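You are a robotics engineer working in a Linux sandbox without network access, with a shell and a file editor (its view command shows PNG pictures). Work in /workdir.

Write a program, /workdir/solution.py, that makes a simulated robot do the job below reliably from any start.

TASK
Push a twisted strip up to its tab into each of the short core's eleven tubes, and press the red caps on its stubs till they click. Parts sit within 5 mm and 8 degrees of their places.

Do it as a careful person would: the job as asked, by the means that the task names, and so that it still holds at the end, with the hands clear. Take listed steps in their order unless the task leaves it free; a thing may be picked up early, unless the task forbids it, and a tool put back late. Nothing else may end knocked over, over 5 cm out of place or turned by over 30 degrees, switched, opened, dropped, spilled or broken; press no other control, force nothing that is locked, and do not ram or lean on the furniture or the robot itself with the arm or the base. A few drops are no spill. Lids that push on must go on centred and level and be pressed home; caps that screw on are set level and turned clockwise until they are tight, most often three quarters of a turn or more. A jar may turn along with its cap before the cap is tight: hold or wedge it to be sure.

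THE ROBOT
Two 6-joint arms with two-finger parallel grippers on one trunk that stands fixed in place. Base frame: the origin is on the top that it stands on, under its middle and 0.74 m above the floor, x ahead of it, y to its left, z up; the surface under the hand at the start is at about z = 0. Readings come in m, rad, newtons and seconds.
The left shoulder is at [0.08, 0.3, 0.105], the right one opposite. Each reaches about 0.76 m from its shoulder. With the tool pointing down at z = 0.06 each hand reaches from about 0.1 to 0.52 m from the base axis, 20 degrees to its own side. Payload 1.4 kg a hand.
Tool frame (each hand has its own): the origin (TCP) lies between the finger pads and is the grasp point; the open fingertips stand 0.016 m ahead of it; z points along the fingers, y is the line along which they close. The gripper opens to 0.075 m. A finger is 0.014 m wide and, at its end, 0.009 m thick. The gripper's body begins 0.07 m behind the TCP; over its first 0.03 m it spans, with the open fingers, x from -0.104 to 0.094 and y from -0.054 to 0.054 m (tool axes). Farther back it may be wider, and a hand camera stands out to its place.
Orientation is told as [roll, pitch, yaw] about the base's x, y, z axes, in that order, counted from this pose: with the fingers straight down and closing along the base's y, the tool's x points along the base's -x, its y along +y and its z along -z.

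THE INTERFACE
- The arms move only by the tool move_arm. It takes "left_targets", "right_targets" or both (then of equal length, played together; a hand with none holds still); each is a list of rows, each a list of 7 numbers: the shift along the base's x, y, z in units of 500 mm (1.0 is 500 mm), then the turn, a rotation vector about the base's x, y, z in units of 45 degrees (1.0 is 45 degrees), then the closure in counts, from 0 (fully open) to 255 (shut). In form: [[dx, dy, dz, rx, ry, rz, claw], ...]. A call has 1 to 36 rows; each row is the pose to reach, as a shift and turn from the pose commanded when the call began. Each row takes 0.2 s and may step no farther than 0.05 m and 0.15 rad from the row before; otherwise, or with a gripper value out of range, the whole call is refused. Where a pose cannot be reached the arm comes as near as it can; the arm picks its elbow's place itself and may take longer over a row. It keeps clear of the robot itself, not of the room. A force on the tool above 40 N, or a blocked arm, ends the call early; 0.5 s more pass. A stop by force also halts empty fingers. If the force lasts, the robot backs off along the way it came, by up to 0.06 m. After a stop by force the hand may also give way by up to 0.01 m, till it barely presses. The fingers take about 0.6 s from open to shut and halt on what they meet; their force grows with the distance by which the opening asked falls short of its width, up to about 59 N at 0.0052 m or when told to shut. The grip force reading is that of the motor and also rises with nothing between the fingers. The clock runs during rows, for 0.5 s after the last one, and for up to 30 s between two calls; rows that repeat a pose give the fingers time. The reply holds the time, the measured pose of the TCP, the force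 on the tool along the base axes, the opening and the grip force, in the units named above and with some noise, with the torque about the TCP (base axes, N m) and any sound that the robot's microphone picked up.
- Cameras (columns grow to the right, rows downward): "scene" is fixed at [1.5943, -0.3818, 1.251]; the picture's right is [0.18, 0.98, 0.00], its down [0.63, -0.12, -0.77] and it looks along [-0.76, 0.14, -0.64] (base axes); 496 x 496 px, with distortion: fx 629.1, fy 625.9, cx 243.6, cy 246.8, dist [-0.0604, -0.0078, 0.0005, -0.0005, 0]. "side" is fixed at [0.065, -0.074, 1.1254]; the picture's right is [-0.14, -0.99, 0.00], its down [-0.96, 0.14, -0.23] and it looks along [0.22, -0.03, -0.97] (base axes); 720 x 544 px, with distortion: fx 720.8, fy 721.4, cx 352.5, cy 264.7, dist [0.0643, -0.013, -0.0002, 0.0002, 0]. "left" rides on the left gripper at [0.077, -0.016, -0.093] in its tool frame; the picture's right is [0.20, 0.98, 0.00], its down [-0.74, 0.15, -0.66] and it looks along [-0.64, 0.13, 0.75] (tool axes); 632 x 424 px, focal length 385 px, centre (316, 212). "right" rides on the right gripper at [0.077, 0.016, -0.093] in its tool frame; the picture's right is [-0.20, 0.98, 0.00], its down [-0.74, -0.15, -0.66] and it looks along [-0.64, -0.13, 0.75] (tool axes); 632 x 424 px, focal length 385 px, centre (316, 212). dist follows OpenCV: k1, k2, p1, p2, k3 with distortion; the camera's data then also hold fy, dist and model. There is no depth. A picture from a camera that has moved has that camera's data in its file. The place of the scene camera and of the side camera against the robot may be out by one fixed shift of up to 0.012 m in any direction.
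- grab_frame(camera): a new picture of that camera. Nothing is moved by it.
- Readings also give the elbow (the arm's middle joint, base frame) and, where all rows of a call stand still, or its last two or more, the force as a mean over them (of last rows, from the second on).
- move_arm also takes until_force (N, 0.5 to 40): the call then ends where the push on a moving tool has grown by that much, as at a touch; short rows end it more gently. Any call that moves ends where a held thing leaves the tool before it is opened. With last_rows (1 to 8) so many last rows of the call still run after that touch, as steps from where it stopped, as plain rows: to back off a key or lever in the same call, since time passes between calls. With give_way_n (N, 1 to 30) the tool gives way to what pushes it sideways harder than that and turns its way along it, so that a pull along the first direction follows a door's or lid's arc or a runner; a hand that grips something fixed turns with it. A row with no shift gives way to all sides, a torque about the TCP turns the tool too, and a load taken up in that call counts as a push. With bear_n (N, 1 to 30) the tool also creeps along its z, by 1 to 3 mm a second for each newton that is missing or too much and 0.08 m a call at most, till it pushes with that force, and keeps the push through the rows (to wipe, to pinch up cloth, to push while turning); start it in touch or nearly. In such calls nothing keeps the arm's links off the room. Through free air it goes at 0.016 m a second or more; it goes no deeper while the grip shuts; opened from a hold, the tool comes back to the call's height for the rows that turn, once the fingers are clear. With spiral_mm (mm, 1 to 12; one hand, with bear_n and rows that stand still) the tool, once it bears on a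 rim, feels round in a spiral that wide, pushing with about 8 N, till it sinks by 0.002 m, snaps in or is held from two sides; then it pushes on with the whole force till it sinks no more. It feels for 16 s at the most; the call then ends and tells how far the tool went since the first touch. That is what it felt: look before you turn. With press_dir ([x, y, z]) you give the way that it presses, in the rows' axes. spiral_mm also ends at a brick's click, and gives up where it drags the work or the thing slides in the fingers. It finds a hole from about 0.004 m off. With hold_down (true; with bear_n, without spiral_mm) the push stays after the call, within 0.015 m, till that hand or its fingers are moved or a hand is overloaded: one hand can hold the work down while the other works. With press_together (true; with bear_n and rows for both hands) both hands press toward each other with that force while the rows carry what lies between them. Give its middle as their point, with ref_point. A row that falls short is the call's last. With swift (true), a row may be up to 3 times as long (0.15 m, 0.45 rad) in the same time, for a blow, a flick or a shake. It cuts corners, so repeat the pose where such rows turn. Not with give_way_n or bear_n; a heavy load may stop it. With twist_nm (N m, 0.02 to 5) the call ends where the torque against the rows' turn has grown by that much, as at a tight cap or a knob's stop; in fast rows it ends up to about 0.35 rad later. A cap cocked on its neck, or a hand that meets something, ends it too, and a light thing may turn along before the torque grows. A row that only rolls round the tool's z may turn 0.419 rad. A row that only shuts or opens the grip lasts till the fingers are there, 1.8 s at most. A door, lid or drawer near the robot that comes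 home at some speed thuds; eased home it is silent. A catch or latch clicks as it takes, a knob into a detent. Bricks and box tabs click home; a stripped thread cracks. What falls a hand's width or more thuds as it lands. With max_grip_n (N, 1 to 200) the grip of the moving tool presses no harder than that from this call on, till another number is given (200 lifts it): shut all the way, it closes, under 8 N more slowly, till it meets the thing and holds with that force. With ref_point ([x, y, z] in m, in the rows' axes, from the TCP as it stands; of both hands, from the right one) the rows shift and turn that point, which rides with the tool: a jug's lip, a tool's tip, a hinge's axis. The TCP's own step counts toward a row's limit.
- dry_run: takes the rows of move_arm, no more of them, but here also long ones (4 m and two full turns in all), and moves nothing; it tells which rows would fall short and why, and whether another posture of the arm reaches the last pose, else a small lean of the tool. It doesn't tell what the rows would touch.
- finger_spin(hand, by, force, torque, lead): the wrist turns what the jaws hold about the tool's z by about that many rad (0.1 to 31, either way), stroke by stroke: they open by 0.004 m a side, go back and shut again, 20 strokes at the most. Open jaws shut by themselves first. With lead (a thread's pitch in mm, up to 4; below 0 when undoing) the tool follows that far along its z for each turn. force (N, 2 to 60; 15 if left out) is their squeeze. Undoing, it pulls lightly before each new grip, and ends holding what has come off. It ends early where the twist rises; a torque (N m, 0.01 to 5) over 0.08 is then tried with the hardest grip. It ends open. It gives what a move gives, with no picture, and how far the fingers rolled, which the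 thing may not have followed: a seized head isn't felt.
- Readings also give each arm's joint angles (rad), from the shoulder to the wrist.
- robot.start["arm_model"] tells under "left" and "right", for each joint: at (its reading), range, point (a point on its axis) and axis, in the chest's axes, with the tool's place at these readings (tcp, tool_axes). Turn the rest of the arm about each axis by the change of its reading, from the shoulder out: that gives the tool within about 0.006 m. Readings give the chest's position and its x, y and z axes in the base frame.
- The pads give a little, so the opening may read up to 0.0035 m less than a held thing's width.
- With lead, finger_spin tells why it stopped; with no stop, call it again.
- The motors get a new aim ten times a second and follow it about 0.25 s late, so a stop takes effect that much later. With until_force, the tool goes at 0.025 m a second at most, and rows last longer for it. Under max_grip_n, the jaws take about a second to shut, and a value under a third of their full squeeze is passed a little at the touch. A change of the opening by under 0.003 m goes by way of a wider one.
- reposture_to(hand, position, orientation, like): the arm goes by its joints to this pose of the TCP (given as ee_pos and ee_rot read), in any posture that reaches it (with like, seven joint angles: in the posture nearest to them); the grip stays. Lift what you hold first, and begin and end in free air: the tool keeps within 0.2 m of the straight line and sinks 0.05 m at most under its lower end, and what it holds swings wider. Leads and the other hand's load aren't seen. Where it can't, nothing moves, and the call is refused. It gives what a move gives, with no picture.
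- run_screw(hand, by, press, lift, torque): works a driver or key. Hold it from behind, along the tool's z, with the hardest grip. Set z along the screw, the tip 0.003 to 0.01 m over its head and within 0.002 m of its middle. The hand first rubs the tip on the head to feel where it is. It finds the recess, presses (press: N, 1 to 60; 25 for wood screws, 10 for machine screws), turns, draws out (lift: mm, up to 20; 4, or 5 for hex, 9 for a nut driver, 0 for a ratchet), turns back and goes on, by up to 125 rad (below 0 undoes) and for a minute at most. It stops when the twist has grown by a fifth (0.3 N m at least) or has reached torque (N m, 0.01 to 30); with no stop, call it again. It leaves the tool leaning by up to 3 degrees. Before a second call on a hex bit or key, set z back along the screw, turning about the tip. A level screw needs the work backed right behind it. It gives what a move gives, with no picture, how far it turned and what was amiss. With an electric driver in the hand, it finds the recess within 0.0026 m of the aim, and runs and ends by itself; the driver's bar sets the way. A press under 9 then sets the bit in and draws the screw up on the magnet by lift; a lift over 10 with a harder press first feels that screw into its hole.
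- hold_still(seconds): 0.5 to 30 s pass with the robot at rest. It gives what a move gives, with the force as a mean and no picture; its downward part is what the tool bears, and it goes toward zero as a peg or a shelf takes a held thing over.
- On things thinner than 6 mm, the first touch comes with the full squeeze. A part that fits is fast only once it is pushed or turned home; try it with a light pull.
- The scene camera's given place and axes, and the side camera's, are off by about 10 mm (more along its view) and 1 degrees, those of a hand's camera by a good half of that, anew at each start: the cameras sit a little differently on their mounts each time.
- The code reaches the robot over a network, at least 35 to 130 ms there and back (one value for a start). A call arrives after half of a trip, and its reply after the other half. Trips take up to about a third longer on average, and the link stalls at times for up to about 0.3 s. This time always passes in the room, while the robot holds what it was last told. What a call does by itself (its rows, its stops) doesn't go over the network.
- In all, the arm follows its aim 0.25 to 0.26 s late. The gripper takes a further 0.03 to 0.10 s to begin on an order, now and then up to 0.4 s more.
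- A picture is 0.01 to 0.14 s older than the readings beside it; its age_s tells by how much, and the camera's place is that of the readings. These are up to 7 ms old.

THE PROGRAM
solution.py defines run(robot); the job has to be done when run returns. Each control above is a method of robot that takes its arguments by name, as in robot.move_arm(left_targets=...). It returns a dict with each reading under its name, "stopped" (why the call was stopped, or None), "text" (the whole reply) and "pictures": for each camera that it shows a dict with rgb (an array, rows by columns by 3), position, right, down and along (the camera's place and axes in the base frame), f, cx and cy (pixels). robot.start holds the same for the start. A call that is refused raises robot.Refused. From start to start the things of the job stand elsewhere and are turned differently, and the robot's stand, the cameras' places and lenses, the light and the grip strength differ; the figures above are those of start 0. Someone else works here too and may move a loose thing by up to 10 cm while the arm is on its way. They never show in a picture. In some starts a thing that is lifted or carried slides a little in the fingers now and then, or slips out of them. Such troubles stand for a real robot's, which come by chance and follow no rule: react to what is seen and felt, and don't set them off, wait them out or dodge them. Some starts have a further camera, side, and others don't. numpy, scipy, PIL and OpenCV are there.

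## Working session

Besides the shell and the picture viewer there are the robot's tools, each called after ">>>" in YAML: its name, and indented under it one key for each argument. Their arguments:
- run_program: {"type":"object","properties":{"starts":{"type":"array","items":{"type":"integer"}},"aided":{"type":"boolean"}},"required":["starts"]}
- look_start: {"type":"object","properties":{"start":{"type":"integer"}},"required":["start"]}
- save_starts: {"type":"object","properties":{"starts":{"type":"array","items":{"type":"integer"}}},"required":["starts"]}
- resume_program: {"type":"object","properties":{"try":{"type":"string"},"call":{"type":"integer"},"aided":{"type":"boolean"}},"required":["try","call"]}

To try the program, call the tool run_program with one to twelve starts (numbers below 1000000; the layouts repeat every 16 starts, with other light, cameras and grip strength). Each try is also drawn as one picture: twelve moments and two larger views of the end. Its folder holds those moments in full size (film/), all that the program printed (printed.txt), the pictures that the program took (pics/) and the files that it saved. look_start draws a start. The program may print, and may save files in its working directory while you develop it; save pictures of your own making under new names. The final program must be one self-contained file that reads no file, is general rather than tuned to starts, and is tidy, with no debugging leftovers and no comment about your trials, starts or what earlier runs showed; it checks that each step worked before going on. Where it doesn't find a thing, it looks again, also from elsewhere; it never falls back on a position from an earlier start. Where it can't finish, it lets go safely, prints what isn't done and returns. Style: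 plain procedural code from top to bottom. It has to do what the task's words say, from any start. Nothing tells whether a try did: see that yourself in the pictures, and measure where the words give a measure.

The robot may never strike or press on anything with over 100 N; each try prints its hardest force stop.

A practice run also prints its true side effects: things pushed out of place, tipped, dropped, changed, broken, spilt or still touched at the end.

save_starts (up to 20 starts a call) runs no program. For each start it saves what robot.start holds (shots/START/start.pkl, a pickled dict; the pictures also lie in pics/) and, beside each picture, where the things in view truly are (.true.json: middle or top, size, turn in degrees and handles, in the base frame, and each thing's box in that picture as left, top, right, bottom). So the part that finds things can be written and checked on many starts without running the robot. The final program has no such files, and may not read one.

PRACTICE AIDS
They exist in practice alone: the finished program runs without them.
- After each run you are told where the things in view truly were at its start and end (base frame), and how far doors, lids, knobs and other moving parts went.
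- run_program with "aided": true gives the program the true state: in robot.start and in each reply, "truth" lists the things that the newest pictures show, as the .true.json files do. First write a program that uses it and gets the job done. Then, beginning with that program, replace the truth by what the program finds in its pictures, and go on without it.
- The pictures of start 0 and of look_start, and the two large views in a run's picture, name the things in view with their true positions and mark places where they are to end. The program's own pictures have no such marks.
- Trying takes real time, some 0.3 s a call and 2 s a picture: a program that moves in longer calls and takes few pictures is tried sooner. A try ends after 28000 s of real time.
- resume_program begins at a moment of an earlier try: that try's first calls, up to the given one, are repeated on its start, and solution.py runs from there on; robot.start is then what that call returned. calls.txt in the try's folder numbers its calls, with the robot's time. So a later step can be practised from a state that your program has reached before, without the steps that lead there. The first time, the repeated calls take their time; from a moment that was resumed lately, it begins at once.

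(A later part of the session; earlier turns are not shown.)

View /workdir/v/a.png

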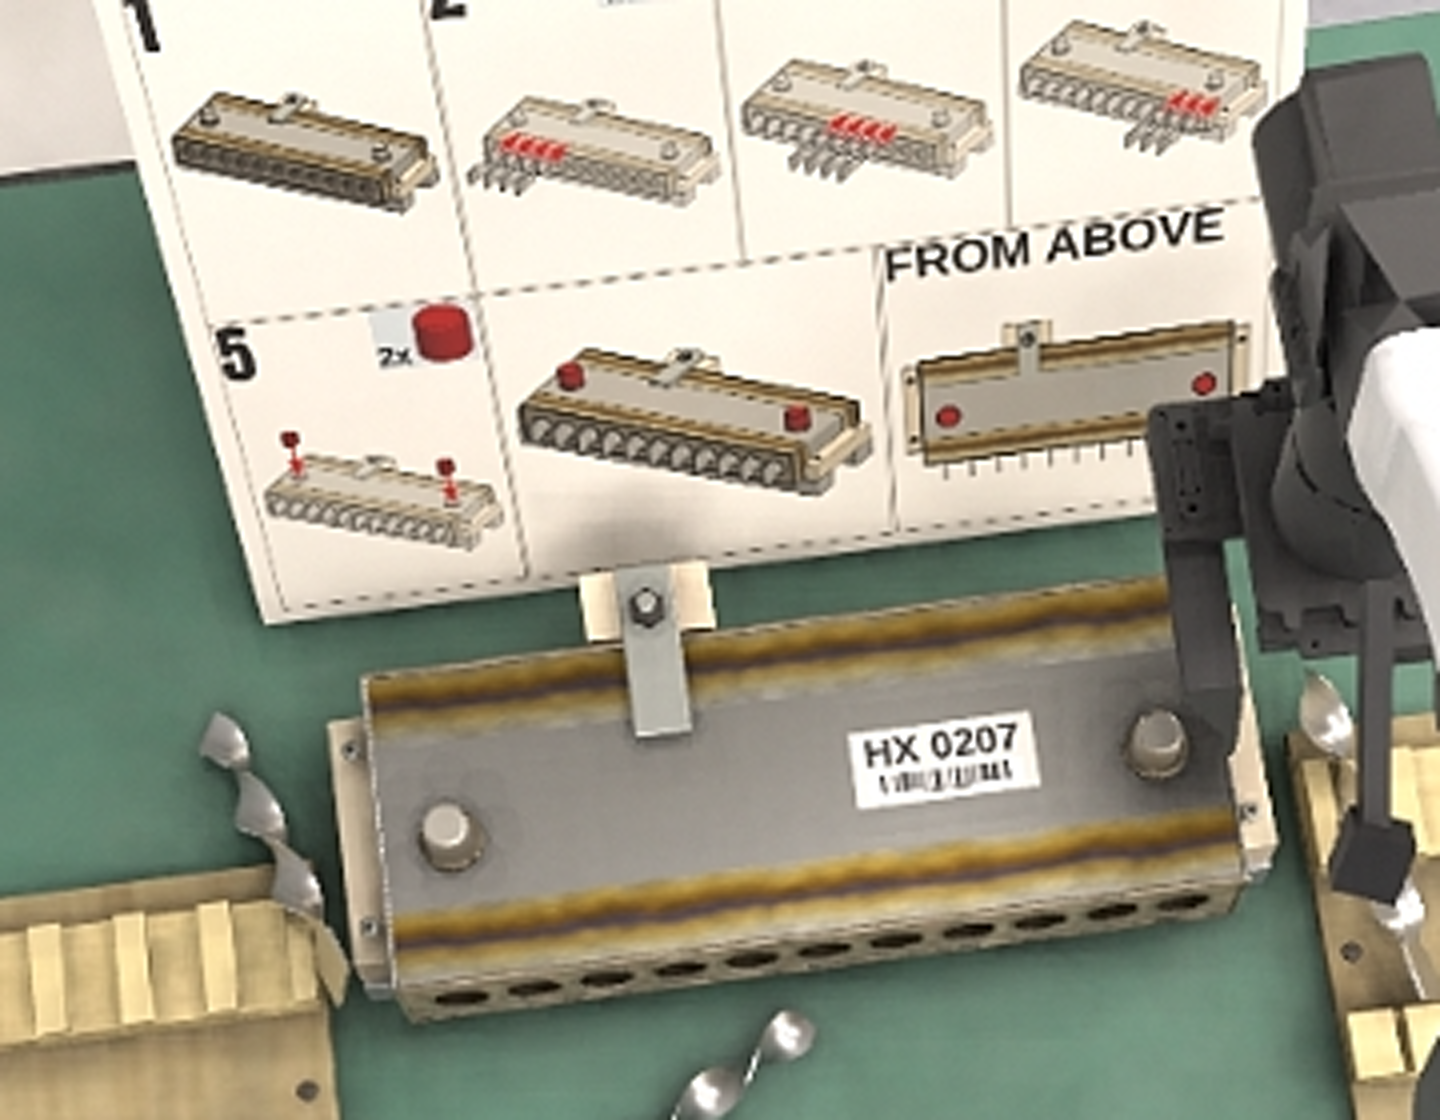

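View /workdir/v/side0.png

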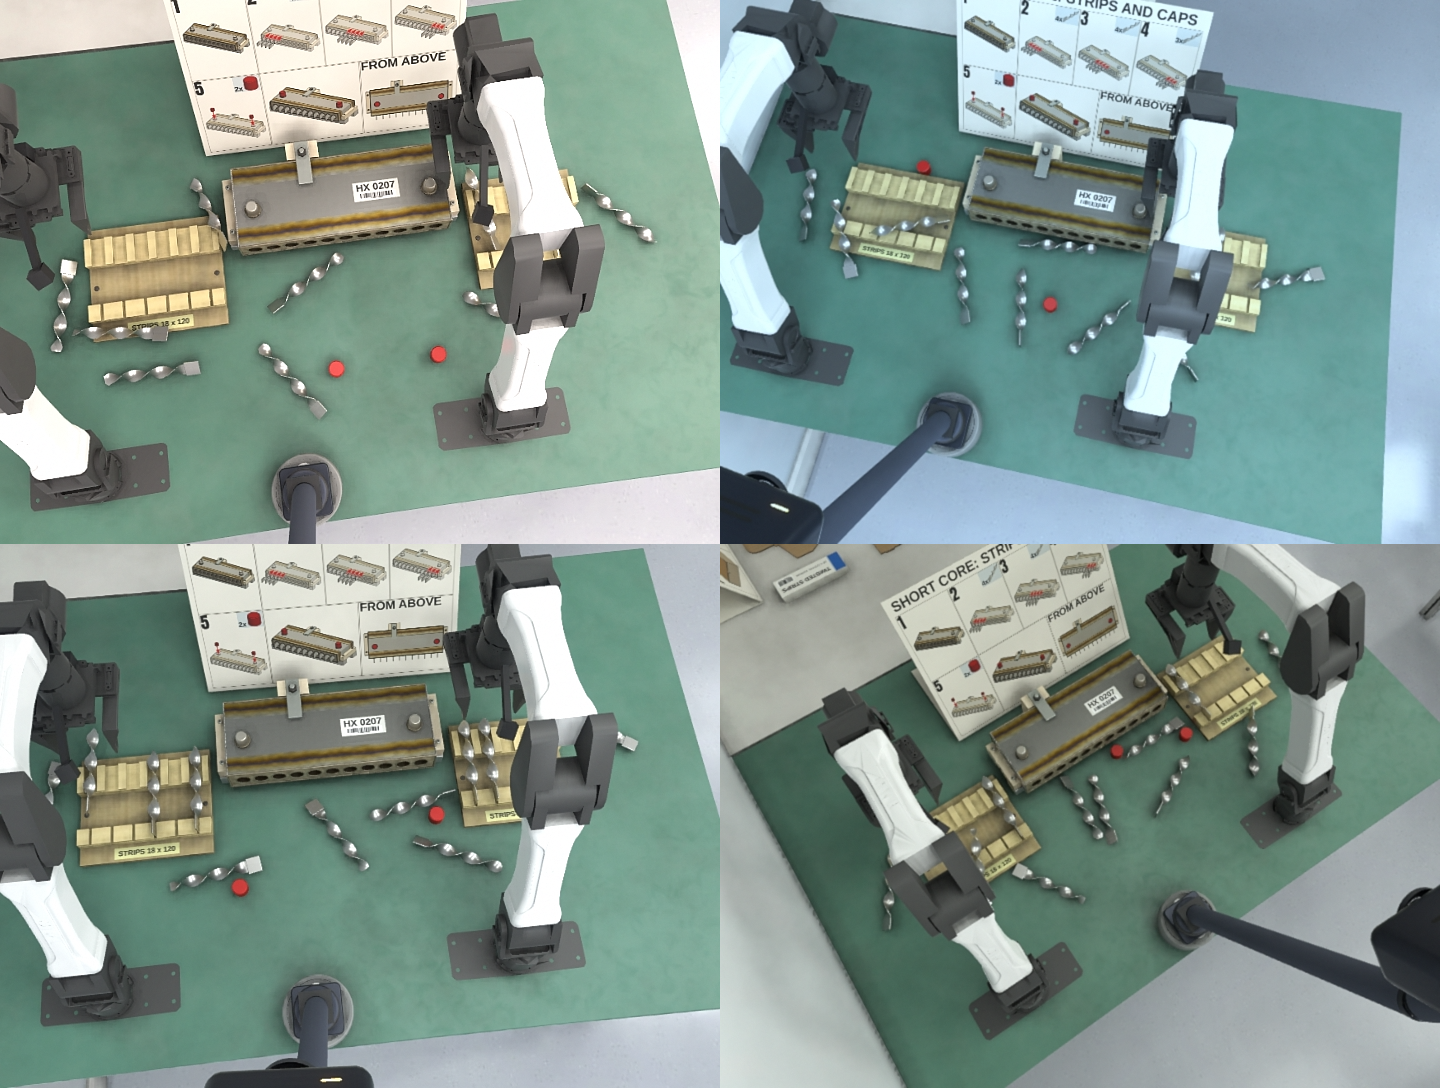

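View /workdir/v/side1.png

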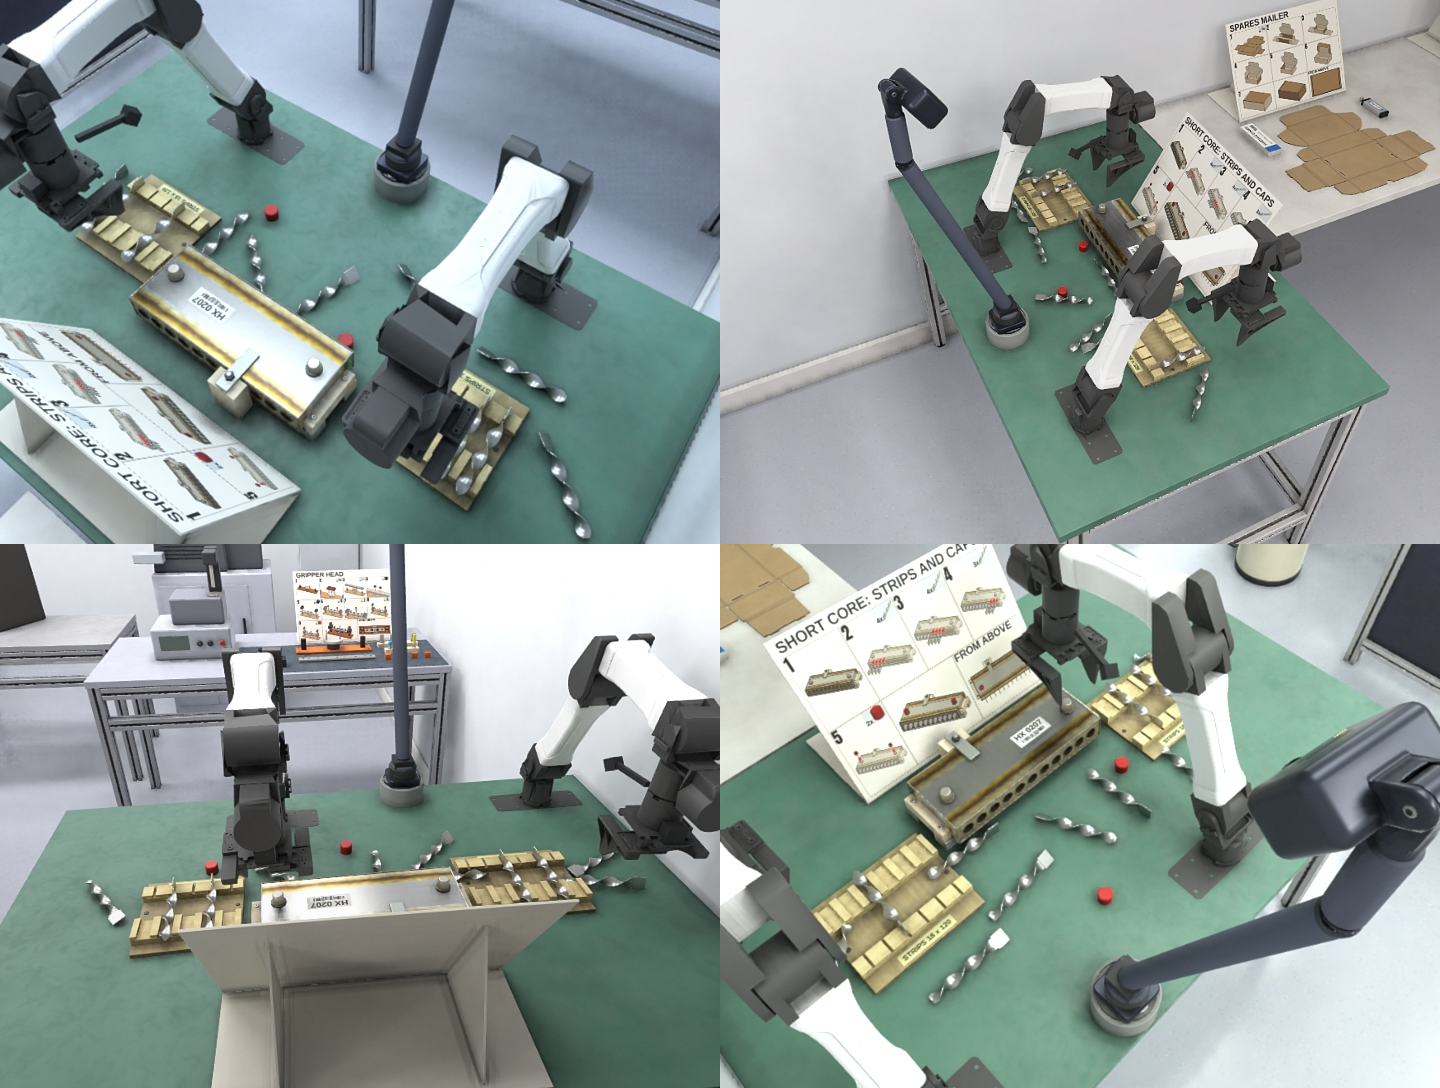

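View /workdir/v/side2.png

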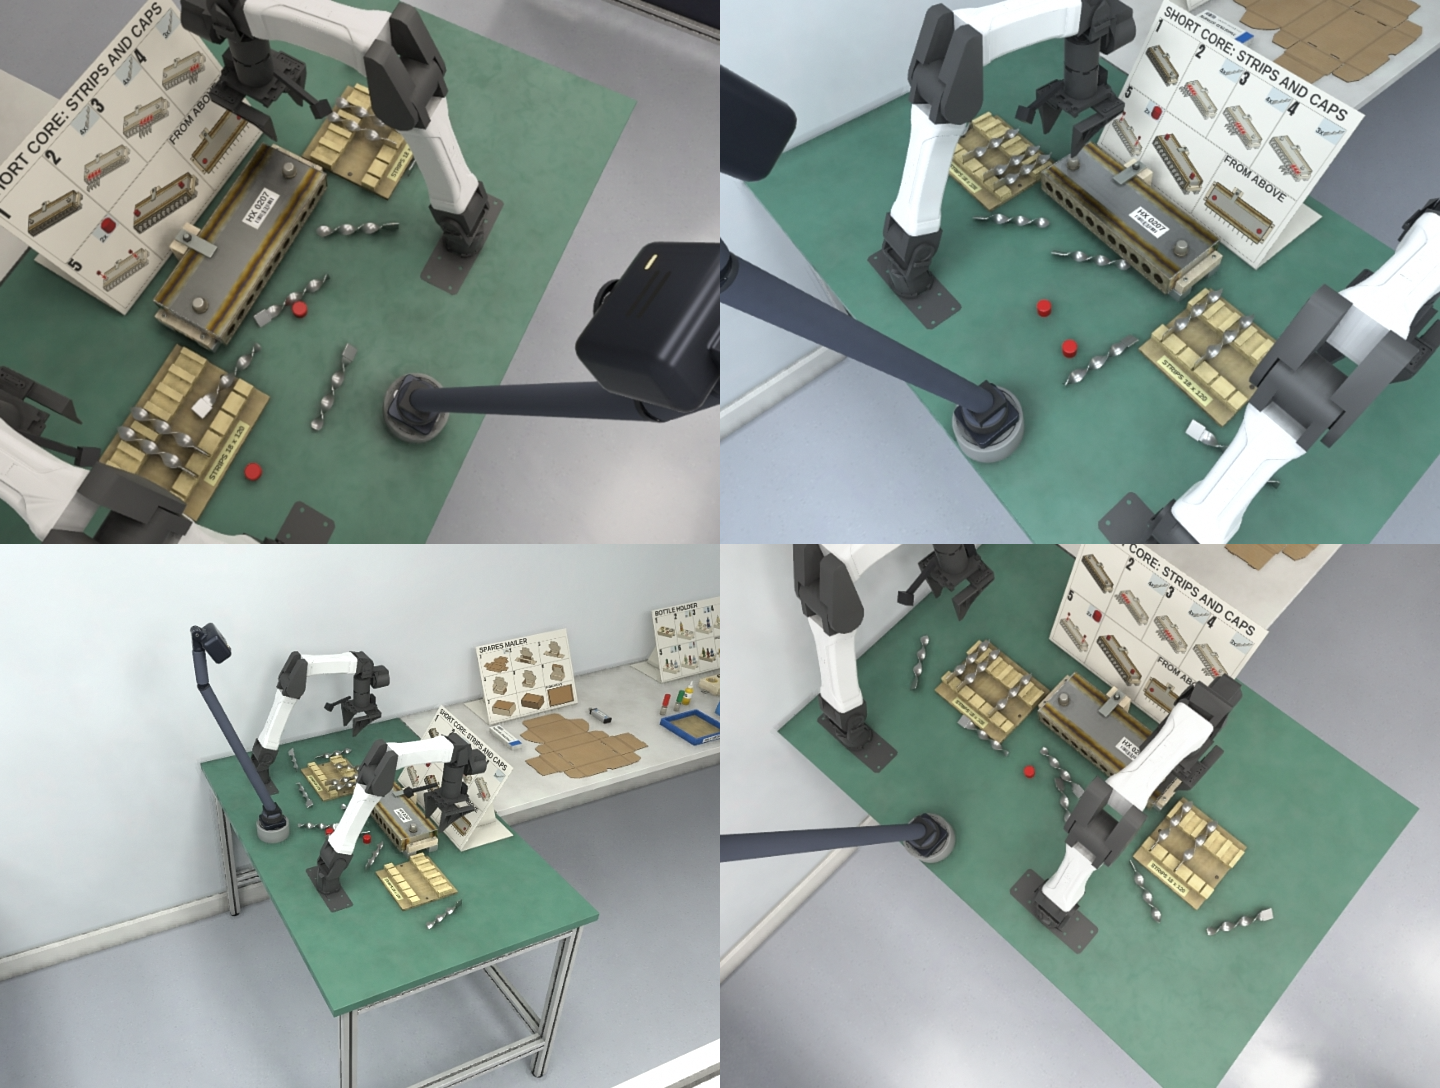

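View /workdir/v/side3.png

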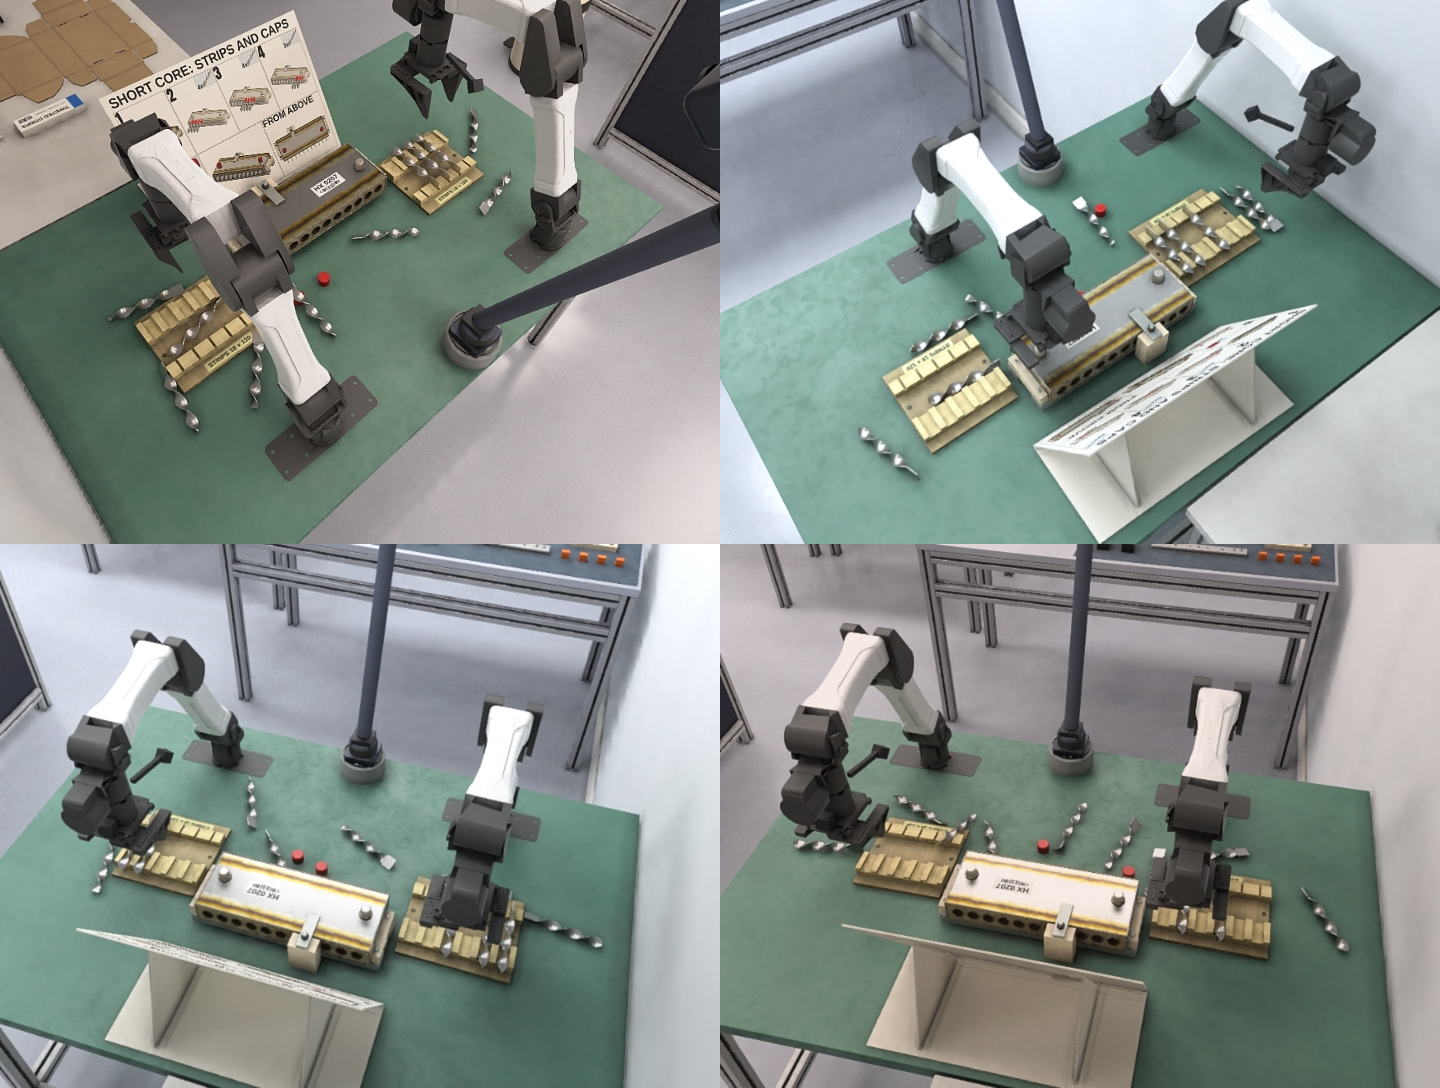

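```bash
cd /workdir; python3 -c "
import cv2, numpy as np, os, json, pickle
ims=[cv2.imread(f'shots/{s}/pics/000_scene.png') for s in range(16)]
print([i.shape for i in ims])
ims=[cv2.resize(i,(400,int(400*i.shape[0]/i.shape[1]))) for i in ims]
ims=[np.pad(i,((0,400-i.shape[0]),(0,0),(0,0))) for i in ims]
m=np.vstack([np.hstack(ims[4*k:4*k+4]) for k in range(4)])
cv2.imwrite('v/scene.png',m)
for s in range(16):
    d=pickle.load(open(f'shots/{s}/start.pkl','rb'))
    T={}
    for c in ['scene','side','left','right']:
        for t in json.load(open(f'shots/{s}/pics/000_{c}.true.json'))['things']:
            T[(t['name'],tuple(t['centre']))]=t
    print('start',s,d['left_ee_pos'],d['right_ee_pos'],d['chest position'], len(T), list(d['pictures']) if 'pictures' in d else [k for k in d if isinstance(d[k],dict)])
    print('   ',' | '.join('%s %s y%d t%d'%(t['name'][:3],','.join(str(int(round(1000*x))) for x in t['centre']),t['yaw'],t['tilt']) for k,t in sorted(T.items())))
"
```

```text
[(496, 496, 3), (496, 496, 3), (496, 496, 3), (496, 496, 3), (496, 496, 3), (496, 496, 3), (496, 496, 3), (496, 496, 3), (496, 496, 3), (496, 496, 3), (496, 496, 3), (496, 496, 3), (496, 496, 3), (496, 496, 3), (496, 496, 3), (496, 496, 3)]
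start 0 [0.3972, 0.2979, 0.1317] [0.3983, -0.298, 0.1309] [-0.0002, -0.0001, 0.105] 14 ['scene', 'right', 'left', 'side']
    lea 633,-108,133 y-90 t0 | red 166,-220,10 y118 t0 | red 166,-64,10 y99 t0 | tab 158,6,9 y35 t132 | tab 198,213,9 y90 t132 | tab 212,-332,10 y53 t2 | tab 264,254,17 y81 t75 | tab 306,-35,9 y-60 t132 | tab 321,340,9 y169 t132 | tab 349,-541,10 y-138 t2 | tab 359,-423,30 y0 t0 | tab 359,-390,30 y0 t0 | tab 381,-324,30 y10 t35 | tab 434,103,24 y20 t31
start 1 [0.3989, 0.2978, 0.1208] [0.3978, -0.2984, 0.1309] [-0.0001, -0.0, 0.1049] 14 ['scene', 'right', 'left', 'side']
    lea 633,-81,133 y-91 t0 | red 234,-117,10 y1 t0 | red 448,174,10 y-25 t0 | tab 205,-342,10 y42 t2 | tab 211,-210,10 y141 t2 | tab 220,-66,10 y12 t2 | tab 238,45,9 y20 t132 | tab 276,272,24 y25 t99 | tab 324,162,29 y119 t124 | tab 332,363,9 y12 t132 | tab 345,-107,9 y-84 t132 | tab 359,-390,30 y0 t0 | tab 359,-357,30 y0 t0 | tab 363,-518,11 y113 t90
start 2 [0.3979, 0.2975, 0.1322] [0.3982, -0.2978, 0.1309] [-0.0, -0.0001, 0.1048] 14 ['scene', 'right', 'left', 'side']
    lea 635,-72,133 y-91 t0 | red 197,104,10 y-86 t0 | red 281,-212,10 y73 t0 | tab 215,-236,9 y-116 t132 | tab 221,140,9 y99 t105 | tab 265,-53,9 y-147 t105 | tab 302,-177,10 y101 t2 | tab 359,-307,30 y0 t0 | tab 359,-274,30 y0 t0 | tab 359,162,30 y0 t0 | tab 359,228,30 y0 t0 | tab 366,401,9 y165 t105 | tab 405,-493,9 y54 t105 | tab 407,327,30 y-4 t18
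start 3 [0.398, 0.2979, 0.1316] [0.3978, -0.2981, 0.131] [0.0002, -0.0, 0.1049] 14 ['scene', 'right', 'left', 'side']
    lea 632,-50,133 y-89 t0 | red 293,-222,10 y101 t0 | red 339,-87,10 y-2 t0 | tab 191,168,9 y-149 t90 | tab 207,-321,13 y146 t7 | tab 221,-136,10 y-63 t2 | tab 257,3,9 y-18 t132 | tab 282,34,9 y175 t132 | tab 285,257,27 y-24 t73 | tab 322,-163,9 y91 t75 | tab 325,-483,10 y-9 t2 | tab 344,415,9 y-33 t132 | tab 359,-274,30 y0 t0 | tab 359,162,30 y0 t0
start 4 [0.3988, 0.2976, 0.1312] [0.3984, -0.2984, 0.1308] [-0.0001, -0.0002, 0.105] 14 ['scene', 'right', 'left', 'side']
    lea 639,-5,133 y-90 t0 | red 200,-138,10 y11 t0 | red 330,121,10 y-37 t0 | tab 191,169,9 y61 t132 | tab 216,361,9 y91 t132 | tab 281,38,9 y-15 t132 | tab 291,-174,10 y-178 t169 | tab 303,-83,10 y-129 t2 | tab 326,483,9 y49 t132 | tab 347,-412,10 y6 t2 | tab 359,-356,30 y0 t0 | tab 359,-257,30 y0 t0 | tab 359,344,30 y0 t0 | tab 359,377,30 y0 t0
start 5 [0.3975, 0.298, 0.1331] [0.3971, -0.2978, 0.1319] [-0.0, 0.0002, 0.105] 14 ['scene', 'right', 'left', 'side']
    lea 579,76,133 y-91 t0 | red 167,55,10 y141 t0 | red 287,182,10 y-26 t0 | tab 162,34,9 y-32 t105 | tab 173,-91,10 y-160 t2 | tab 182,242,9 y-100 t105 | tab 186,412,9 y90 t60 | tab 201,-136,19 y-13 t90 | tab 228,544,9 y6 t132 | tab 292,54,9 y-95 t132 | tab 307,-347,10 y45 t2 | tab 309,-256,30 y0 t0 | tab 309,411,30 y0 t0 | tab 309,477,30 y0 t0
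start 6 [0.3993, 0.2977, 0.1088] [0.4001, -0.298, 0.13] [-0.0001, -0.0, 0.1051] 14 ['scene', 'right', 'left', 'side']
    lea 627,-171,133 y-92 t0 | red 198,-155,10 y-161 t0 | red 228,-416,10 y-140 t0 | tab 231,15,9 y-46 t132 | tab 275,-283,10 y-129 t2 | tab 289,-105,9 y178 t132 | tab 293,-598,9 y-146 t105 | tab 303,316,9 y117 t105 | tab 323,24,15 y85 t3 | tab 359,-473,30 y0 t0 | tab 359,-407,30 y0 t0 | tab 359,128,30 y0 t0 | tab 359,194,30 y0 t0 | tab 370,295,13 y-104 t10
start 7 [0.3987, 0.2979, 0.1312] [0.3982, -0.2978, 0.1308] [-0.0002, 0.0001, 0.1049] 14 ['scene', 'right', 'left', 'side']
    lea 635,-147,133 y-90 t0 | red 133,-98,10 y2 t0 | red 289,-303,10 y29 t0 | tab 191,-378,9 y-3 t57 | tab 194,126,9 y91 t120 | tab 238,-17,9 y97 t48 | tab 253,-255,10 y3 t2 | tab 255,-155,9 y-155 t132 | tab 325,272,12 y-51 t99 | tab 347,8,15 y89 t3 | tab 359,-473,30 y0 t0 | tab 359,-407,30 y0 t0 | tab 359,161,30 y0 t0 | tab 405,-565,9 y46 t48
start 8 [0.3983, 0.2981, 0.1329] [0.3984, -0.2976, 0.1309] [0.0, 0.0001, 0.105] 14 ['scene', 'right', 'left', 'side']
    lea 576,-121,133 y-92 t0 | red 171,199,10 y-179 t0 | red 240,-53,10 y-10 t0 | tab 127,29,9 y95 t132 | tab 198,-434,10 y-90 t2 | tab 226,-226,10 y32 t2 | tab 259,-65,9 y-117 t48 | tab 279,99,15 y-100 t77 | tab 304,323,9 y169 t132 | tab 309,-423,30 y0 t0 | tab 309,-390,30 y0 t0 | tab 309,211,30 y0 t0 | tab 309,244,30 y0 t0 | tab 344,-528,10 y-178 t2
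start 9 [0.3987, 0.298, 0.1315] [0.3985, -0.2979, 0.1307] [0.0002, -0.0, 0.1051] 14 ['scene', 'right', 'left', 'side']
    lea 628,129,133 y-91 t0 | red 174,19,10 y-68 t0 | red 193,104,10 y-6 t0 | tab 196,-28,9 y174 t120 | tab 235,-263,9 y-79 t48 | tab 272,293,9 y-48 t132 | tab 323,129,9 y-55 t132 | tab 326,540,22 y22 t55 | tab 359,-140,30 y0 t0 | tab 359,-74,30 y0 t0 | tab 359,362,30 y0 t0 | tab 359,395,30 y0 t0 | tab 359,461,30 y0 t0 | tab 385,-264,9 y12 t132
start 10 [0.3989, 0.2982, 0.131] [0.3999, -0.2979, 0.1305] [-0.0, -0.0, 0.1049] 14 ['scene', 'right', 'left', 'side']
    lea 586,-112,133 y-90 t0 | red 158,-80,10 y65 t0 | red 251,-158,10 y162 t0 | tab 145,-37,9 y152 t132 | tab 162,148,9 y86 t120 | tab 204,-111,9 y167 t48 | tab 206,360,9 y-103 t48 | tab 236,-237,10 y44 t2 | tab 267,-31,10 y104 t2 | tab 303,-541,10 y-163 t2 | tab 309,112,30 y0 t0 | tab 309,145,30 y0 t0 | tab 353,342,9 y-1 t132 | tab 365,214,26 y178 t92
start 11 [0.3985, 0.2978, 0.1314] [0.3976, -0.2976, 0.1308] [0.0, -0.0001, 0.1048] 14 ['scene', 'right', 'left', 'side']
    lea 634,-73,133 y-90 t0 | red 254,-57,10 y-163 t0 | red 277,-258,10 y-137 t0 | tab 216,-419,10 y-114 t2 | tab 244,-174,9 y-125 t132 | tab 249,80,9 y-88 t75 | tab 285,324,9 y33 t132 | tab 296,-608,9 y147 t120 | tab 302,-111,9 y81 t132 | tab 359,-440,30 y0 t0 | tab 359,-374,30 y0 t0 | tab 359,95,30 y0 t0 | tab 359,194,30 y0 t0 | tab 359,227,30 y0 t0
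start 12 [0.3978, 0.2978, 0.1313] [0.398, -0.2976, 0.1308] [0.0, 0.0, 0.105] 14 ['scene', 'right', 'left', 'side']
    lea 632,70,133 y-91 t0 | red 277,184,10 y73 t0 | red 278,121,10 y-177 t0 | tab 207,-310,9 y-76 t48 | tab 212,327,9 y141 t90 | tab 239,185,19 y-177 t34 | tab 256,460,10 y176 t33 | tab 279,-46,9 y-125 t132 | tab 346,360,18 y104 t2 | tab 359,-273,30 y0 t0 | tab 359,-240,30 y0 t0 | tab 359,-207,30 y0 t0 | tab 368,-410,9 y131 t132 | tab 455,410,9 y78 t91
start 13 [0.3982, 0.2978, 0.1298] [0.3975, -0.2985, 0.1307] [-0.0001, -0.0, 0.105] 14 ['scene', 'right', 'left', 'side']
    lea 627,-177,133 y-92 t0 | red 179,30,10 y28 t0 | red 332,-141,10 y-130 t0 | tab 194,2,9 y-6 t105 | tab 228,-137,9 y130 t120 | tab 242,-391,9 y-90 t48 | tab 268,-292,9 y-161 t132 | tab 355,282,9 y-1 t132 | tab 359,-415,18 y-94 t2 | tab 359,62,30 y0 t0 | tab 359,95,30 y0 t0 | tab 359,161,30 y0 t0 | tab 368,306,9 y173 t105 | tab 393,-585,10 y-164 t2
start 14 [0.3981, 0.2974, 0.1359] [0.3987, -0.2978, 0.1309] [0.0001, -0.0001, 0.105] 14 ['scene', 'right', 'left', 'side']
    lea 636,-7,133 y-90 t0 | red 287,-48,10 y-115 t0 | red 301,7,10 y-5 t0 | tab 177,-194,9 y-154 t48 | tab 217,75,9 y-118 t120 | tab 248,301,9 y-91 t75 | tab 295,472,9 y81 t120 | tab 303,-82,10 y42 t2 | tab 359,-356,30 y0 t0 | tab 359,-323,30 y0 t0 | tab 359,278,30 y0 t0 | tab 359,344,30 y0 t0 | tab 359,377,30 y0 t0 | tab 413,-399,9 y13 t132
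start 15 [0.3994, 0.2981, 0.1155] [0.3984, -0.2984, 0.1307] [-0.0, 0.0001, 0.1048] 14 ['scene', 'right', 'left', 'side']
    lea 639,45,133 y-90 t0 | red 270,4,10 y121 t0 | red 301,182,10 y83 t0 | tab 201,45,9 y170 t132 | tab 216,334,9 y-71 t105 | tab 226,-275,9 y-112 t132 | tab 226,156,9 y-17 t132 | tab 275,-176,23 y168 t43 | tab 289,-98,9 y-154 t90 | tab 294,228,9 y-4 t105 | tab 327,544,9 y29 t132 | tab 359,295,30 y0 t0 | tab 359,361,30 y0 t0 | tab 363,-411,10 y-84 t2
```

View /workdir/v/scene.png

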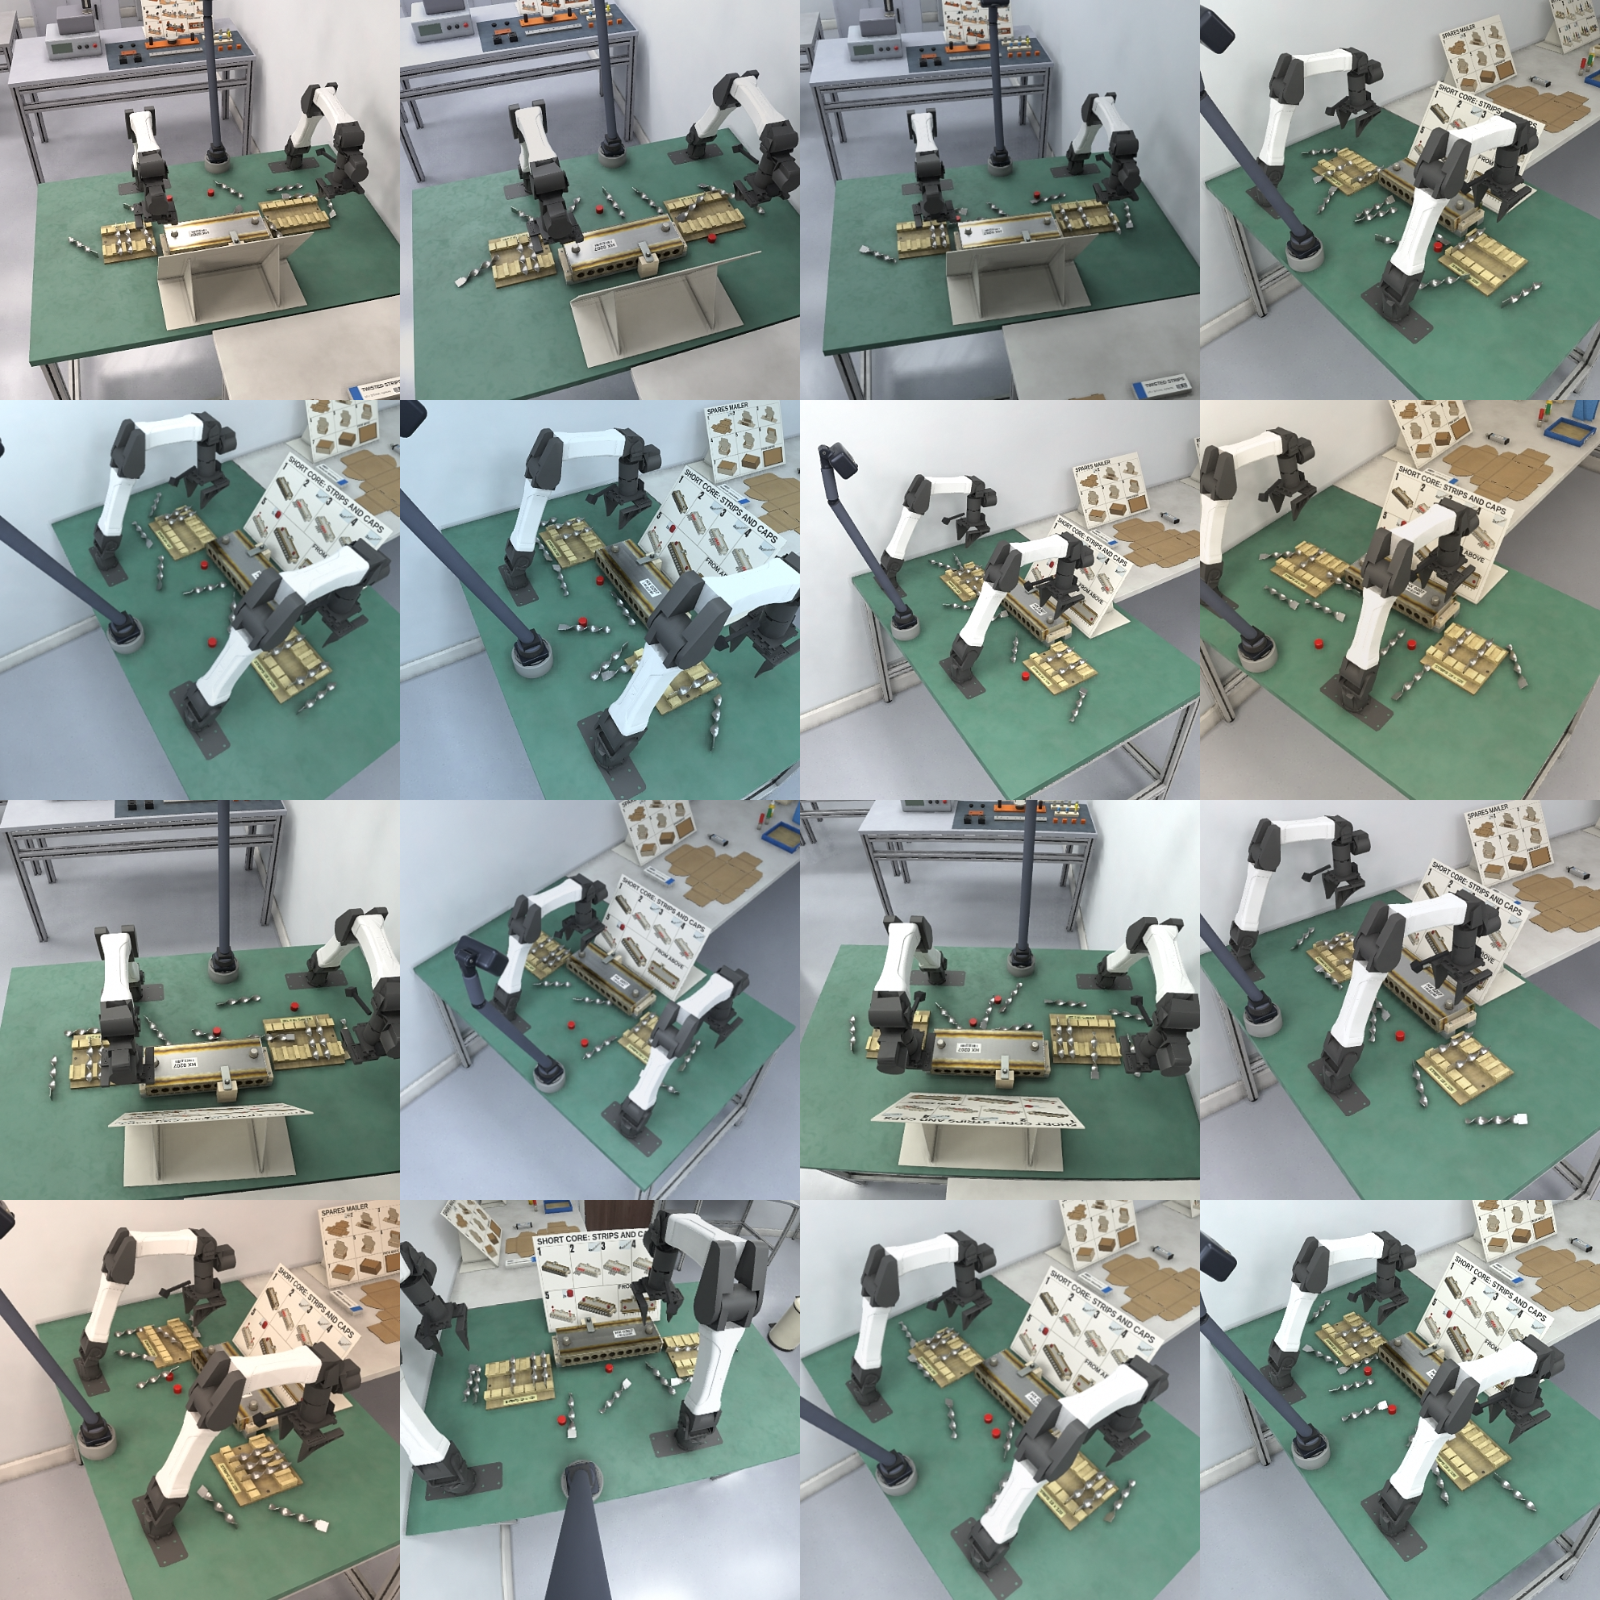

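```bash
cd /workdir; cat > solution.py <<'EOF'
import numpy as np, time, pickle, os, sys
from scipy.spatial.transform import Rotation as Rot
def run(robot):
    print(sys.version, os.getcwd(), [a for a in dir(robot) if not a.startswith('_')])
    print(robot.start.keys())
    print(robot.start.get('truth'))
    cmd={h:[np.array(robot.start[h+'_ee_pos']),Rot.from_euler('xyz',robot.start[h+'_ee_rot'])] for h in('left','right')}
    log=[]
    def go(h,p,rpy,claw=0,**k):
        p=np.array(p); R=Rot.from_euler('xyz',rpy,degrees=True)
        d=p-cmd[h][0]; rv=(R*cmd[h][1].inv()).as_rotvec()
        n=int(max(2,np.ceil(np.linalg.norm(d)/0.03),np.ceil(np.linalg.norm(rv)/0.12)))
        rows=[list(d*(i/n)/0.5)+list(rv*(i/n)/(np.pi/4))+[claw] for i in range(1,n+1)]
        t=time.time()
        r=robot.move_arm(**{h+'_targets':rows},**k)
        cmd[h]=[p,R]
        print(h,p,rpy,'->',r[h+'_ee_pos'],np.round(np.degrees(r[h+'_ee_rot']),1),r[h+'_wrist_force'],r[h+'_opening'],r['stopped'],r['time_s'],'real',round(time.time()-t,2),list(r.get('pictures',{})))
        return r
    def pic(h):
        t=time.time()
        r=robot.grab_frame(camera=h)
        print('pic',h,round(time.time()-t,2),list(r.keys()))
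        log.append(r)
        return r
    r=go('left',[0.33,0.3,0.2],[0,0,0]); print(r['text']); print(r.keys())
    r=pic('left'); print(r['text'], r.get('truth'))
    go('right',[0.30,-0.2,0.2],[0,0,0]); pic('right')
    go('right',[0.27,-0.09,0.12],[0,0,0]); pic('right')
    go('right',[0.27,-0.09,0.06],[0,0,0],255); pic('right'); pic('side')
    go('right',[0.33,-0.09,0.06],[0,-25,0],255); pic('right')
    go('right',[0.33,-0.2,0.06],[0,-25,0],255); pic('right')
    go('right',[0.33,-0.2,0.15],[0,0,0],0); pic('right')
    go('right',[0.40,-0.2,0.12],[0,0,0],0); pic('right')
    go('right',[0.33,-0.38,0.1],[0,0,0],0); pic('right')
    go('left',[0.25,0.25,0.15],[0,30,0]); pic('left')
    go('left',[0.20,0.21,0.06],[0,0,0]); pic('left')
    go('left',[0.25,0.25,0.3],[0,30,0]); pic('left')
    pickle.dump(log,open('log.pkl','wb'))
EOF
```

```text
(no output)
```

>>> run_program:
  starts: [0]
  aided: true

```text
start 0: the program ran to its end; ended at 19 s after 25 calls; force stops 1, the hardest at 45 N; side effects: none; picture: runs/002_start0/film.png
truly, at the start (base frame, m): tabbed strip middle [0.434, 0.103, 0.024], turned 20.0 degrees; tabbed strip middle [0.198, 0.213, 0.009], turned 90.0 degrees; tabbed strip middle [0.321, 0.34, 0.009], turned 169.0 degrees; tabbed strip middle [0.306, -0.035, 0.009], turned -60.0 degrees; tabbed strip middle [0.158, 0.006, 0.009], turned 35.0 degrees; tabbed strip middle [0.264, 0.254, 0.017], turned 81.0 degrees; tabbed strip middle [0.381, -0.324, 0.03], turned 10.0 degrees; tabbed strip middle [0.349, -0.541, 0.01], turned -138.0 degrees; tabbed strip middle [0.359, -0.39, 0.03], turned 0.0 degrees; tabbed strip middle [0.359, -0.423, 0.03], turned 0.0 degrees; tabbed strip middle [0.212, -0.332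, 0.01], turned 53.0 degrees; red dust cap middle [0.166, -0.22, 0.01], turned 118.0 degrees; red dust cap middle [0.166, -0.064, 0.01], turned 99.0 degrees; leaflet middle [0.633, -0.108, 0.133], turned -90.0 degrees
truly, at the end (base frame, m): tabbed strip middle [0.434, 0.103, 0.024], turned 20.0 degrees; tabbed strip middle [0.198, 0.213, 0.009], turned 90.0 degrees; tabbed strip middle [0.321, 0.34, 0.009], turned 169.0 degrees; tabbed strip middle [0.306, -0.035, 0.009], turned -60.0 degrees; tabbed strip middle [0.158, 0.006, 0.009], turned 35.0 degrees; tabbed strip middle [0.264, 0.254, 0.017], turned 81.0 degrees; tabbed strip middle [0.381, -0.324, 0.03], turned 10.0 degrees; tabbed strip middle [0.349, -0.541, 0.01], turned -138.0 degrees; tabbed strip middle [0.359, -0.39, 0.03], turned 0.0 degrees; tabbed strip middle [0.359, -0.423, 0.03], turned 0.0 degrees; tabbed strip middle [0.212, -0.332, 0.01], turned 53.0 degrees; red dust cap middle [0.166, -0.22, 0.01], turned 118.0 degrees; red dust cap middle [0.166, -0.064, 0.01], turned 99.0 degrees; leaflet middle [0.633, -0.108, 0.133], turned -90.0 degrees
oot_top_z': [0.0, 0.019]}, {'name': 'leaflet', 'centre': [0.633, -0.108, 0.133], 'size': [0.42, 0.193, 0.265], 'yaw': -90.0, 'tilt': 0, 'foot_top_z': [0.0, 0.265]}]
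right [ 0.3 -0.2  0.2] [0, 0, 0] -> [0.3363, -0.2302, 0.1731] [ 0.4 -0.1  0.1] [0.7, 0.7, 0.2] 0.0752 None 3.0 real 1.34 []
pic right 1.32 ['stopped', 'text', 'taken', 'truth', 'pictures']
right [ 0.27 -0.09  0.12] [0, 0, 0] -> [0.3018, -0.1209, 0.0951] [0.6 0.2 0.1] [-1.7, -0.7, 0.2] 0.0752 None 4.8 real 1.17 []
pic right 1.21 ['stopped', 'text', 'taken', 'truth', 'pictures']
right [ 0.27 -0.09  0.06] [0, 0, 0] -> [0.3015, -0.1204, 0.0361] [ 0.4 -0.3  0. ] [0.6, 0.5, -0.2] 0.0 None 6.0 real 0.87 []
pic right 1.52 ['stopped', 'text', 'taken', 'truth', 'pictures']
pic side 1.54 ['stopped', 'text', 'taken', 'truth', 'pictures']
right [ 0.33 -0.09  0.06] [0, -25, 0] -> [0.3169, -0.125, 0.0291] [  0.8 -13.8   1.5] [-13.9, 5.0, 5.8] 0.0 None 7.7 real 1.41 []
pic right 1.22 ['stopped', 'text', 'taken', 'truth', 'pictures']
right [ 0.33 -0.2   0.06] [0, -25, 0] -> [0.3165, -0.2118, 0.0281] [  7.1 -13.3   0.7] [-11.9, 8.8, 1.0] 0.0 None 9.3 real 1.46 []
pic right 1.33 ['stopped', 'text', 'taken', 'truth', 'pictures']
right [ 0.33 -0.2   0.15] [0, 0, 0] -> [0.3611, -0.2327, 0.1267] [ 0.3 -0.3  0. ] [-1.6, 0.1, -1.1] 0.0744 None 10.9 real 1.21 []
pic right 1.36 ['stopped', 'text', 'taken', 'truth', 'pictures']
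right [ 0.4  -0.2   0.12] [0, 0, 0] -> [0.4317, -0.2302, 0.093] [ 0.2 -0.4 -0.1] [-1.6, -0.4, -0.4] 0.0744 None 12.2 real 0.8 []
pic right 1.34 ['stopped', 'text', 'taken', 'truth', 'pictures']
right [ 0.33 -0.38  0.1 ] [0, 0, 0] -> [0.4165, -0.2707, 0.0801] [19.4 -4.  -6.9] [1.9, 2.9, 0.2] 0.0747 stopped in row 6 (right hand): the force on the tool passed its limit at 45 N (the readings are from after the stop); the commanded pose is now the measured one 14.1 real 1.44 []
pic right 1.47 ['stopped', 'text', 'taken', 'truth', 'pictures']
left [0.25 0.25 0.15] [0, 30, 0] -> [0.356, 0.2975, 0.1657] [-0.2  0.6  0.1] [0.7, -0.1, 0.2] 0.0751 None 15.1 real 0.88 []
pic left 1.37 ['stopped', 'text', 'taken', 'truth', 'pictures']
left [0.2  0.21 0.06] [0, 0, 0] -> [0.302, 0.2566, 0.0743] [ -0.6 -29.2   0. ] [0.9, -0.3, 0.6] 0.0751 None 16.9 real 1.44 []
pic left 1.71 ['stopped', 'text', 'taken', 'truth', 'pictures']
left [0.25 0.25 0.3 ] [0, 30, 0] -> [0.3358, 0.2817, 0.2213] [ -0.1 -11.3   0.2] [-1.5, -0.2, -1.8] 0.0751 None 18.9 real 1.76 []
pic left 1.85 ['stopped', 'text', 'taken', 'truth', 'pictures']
```

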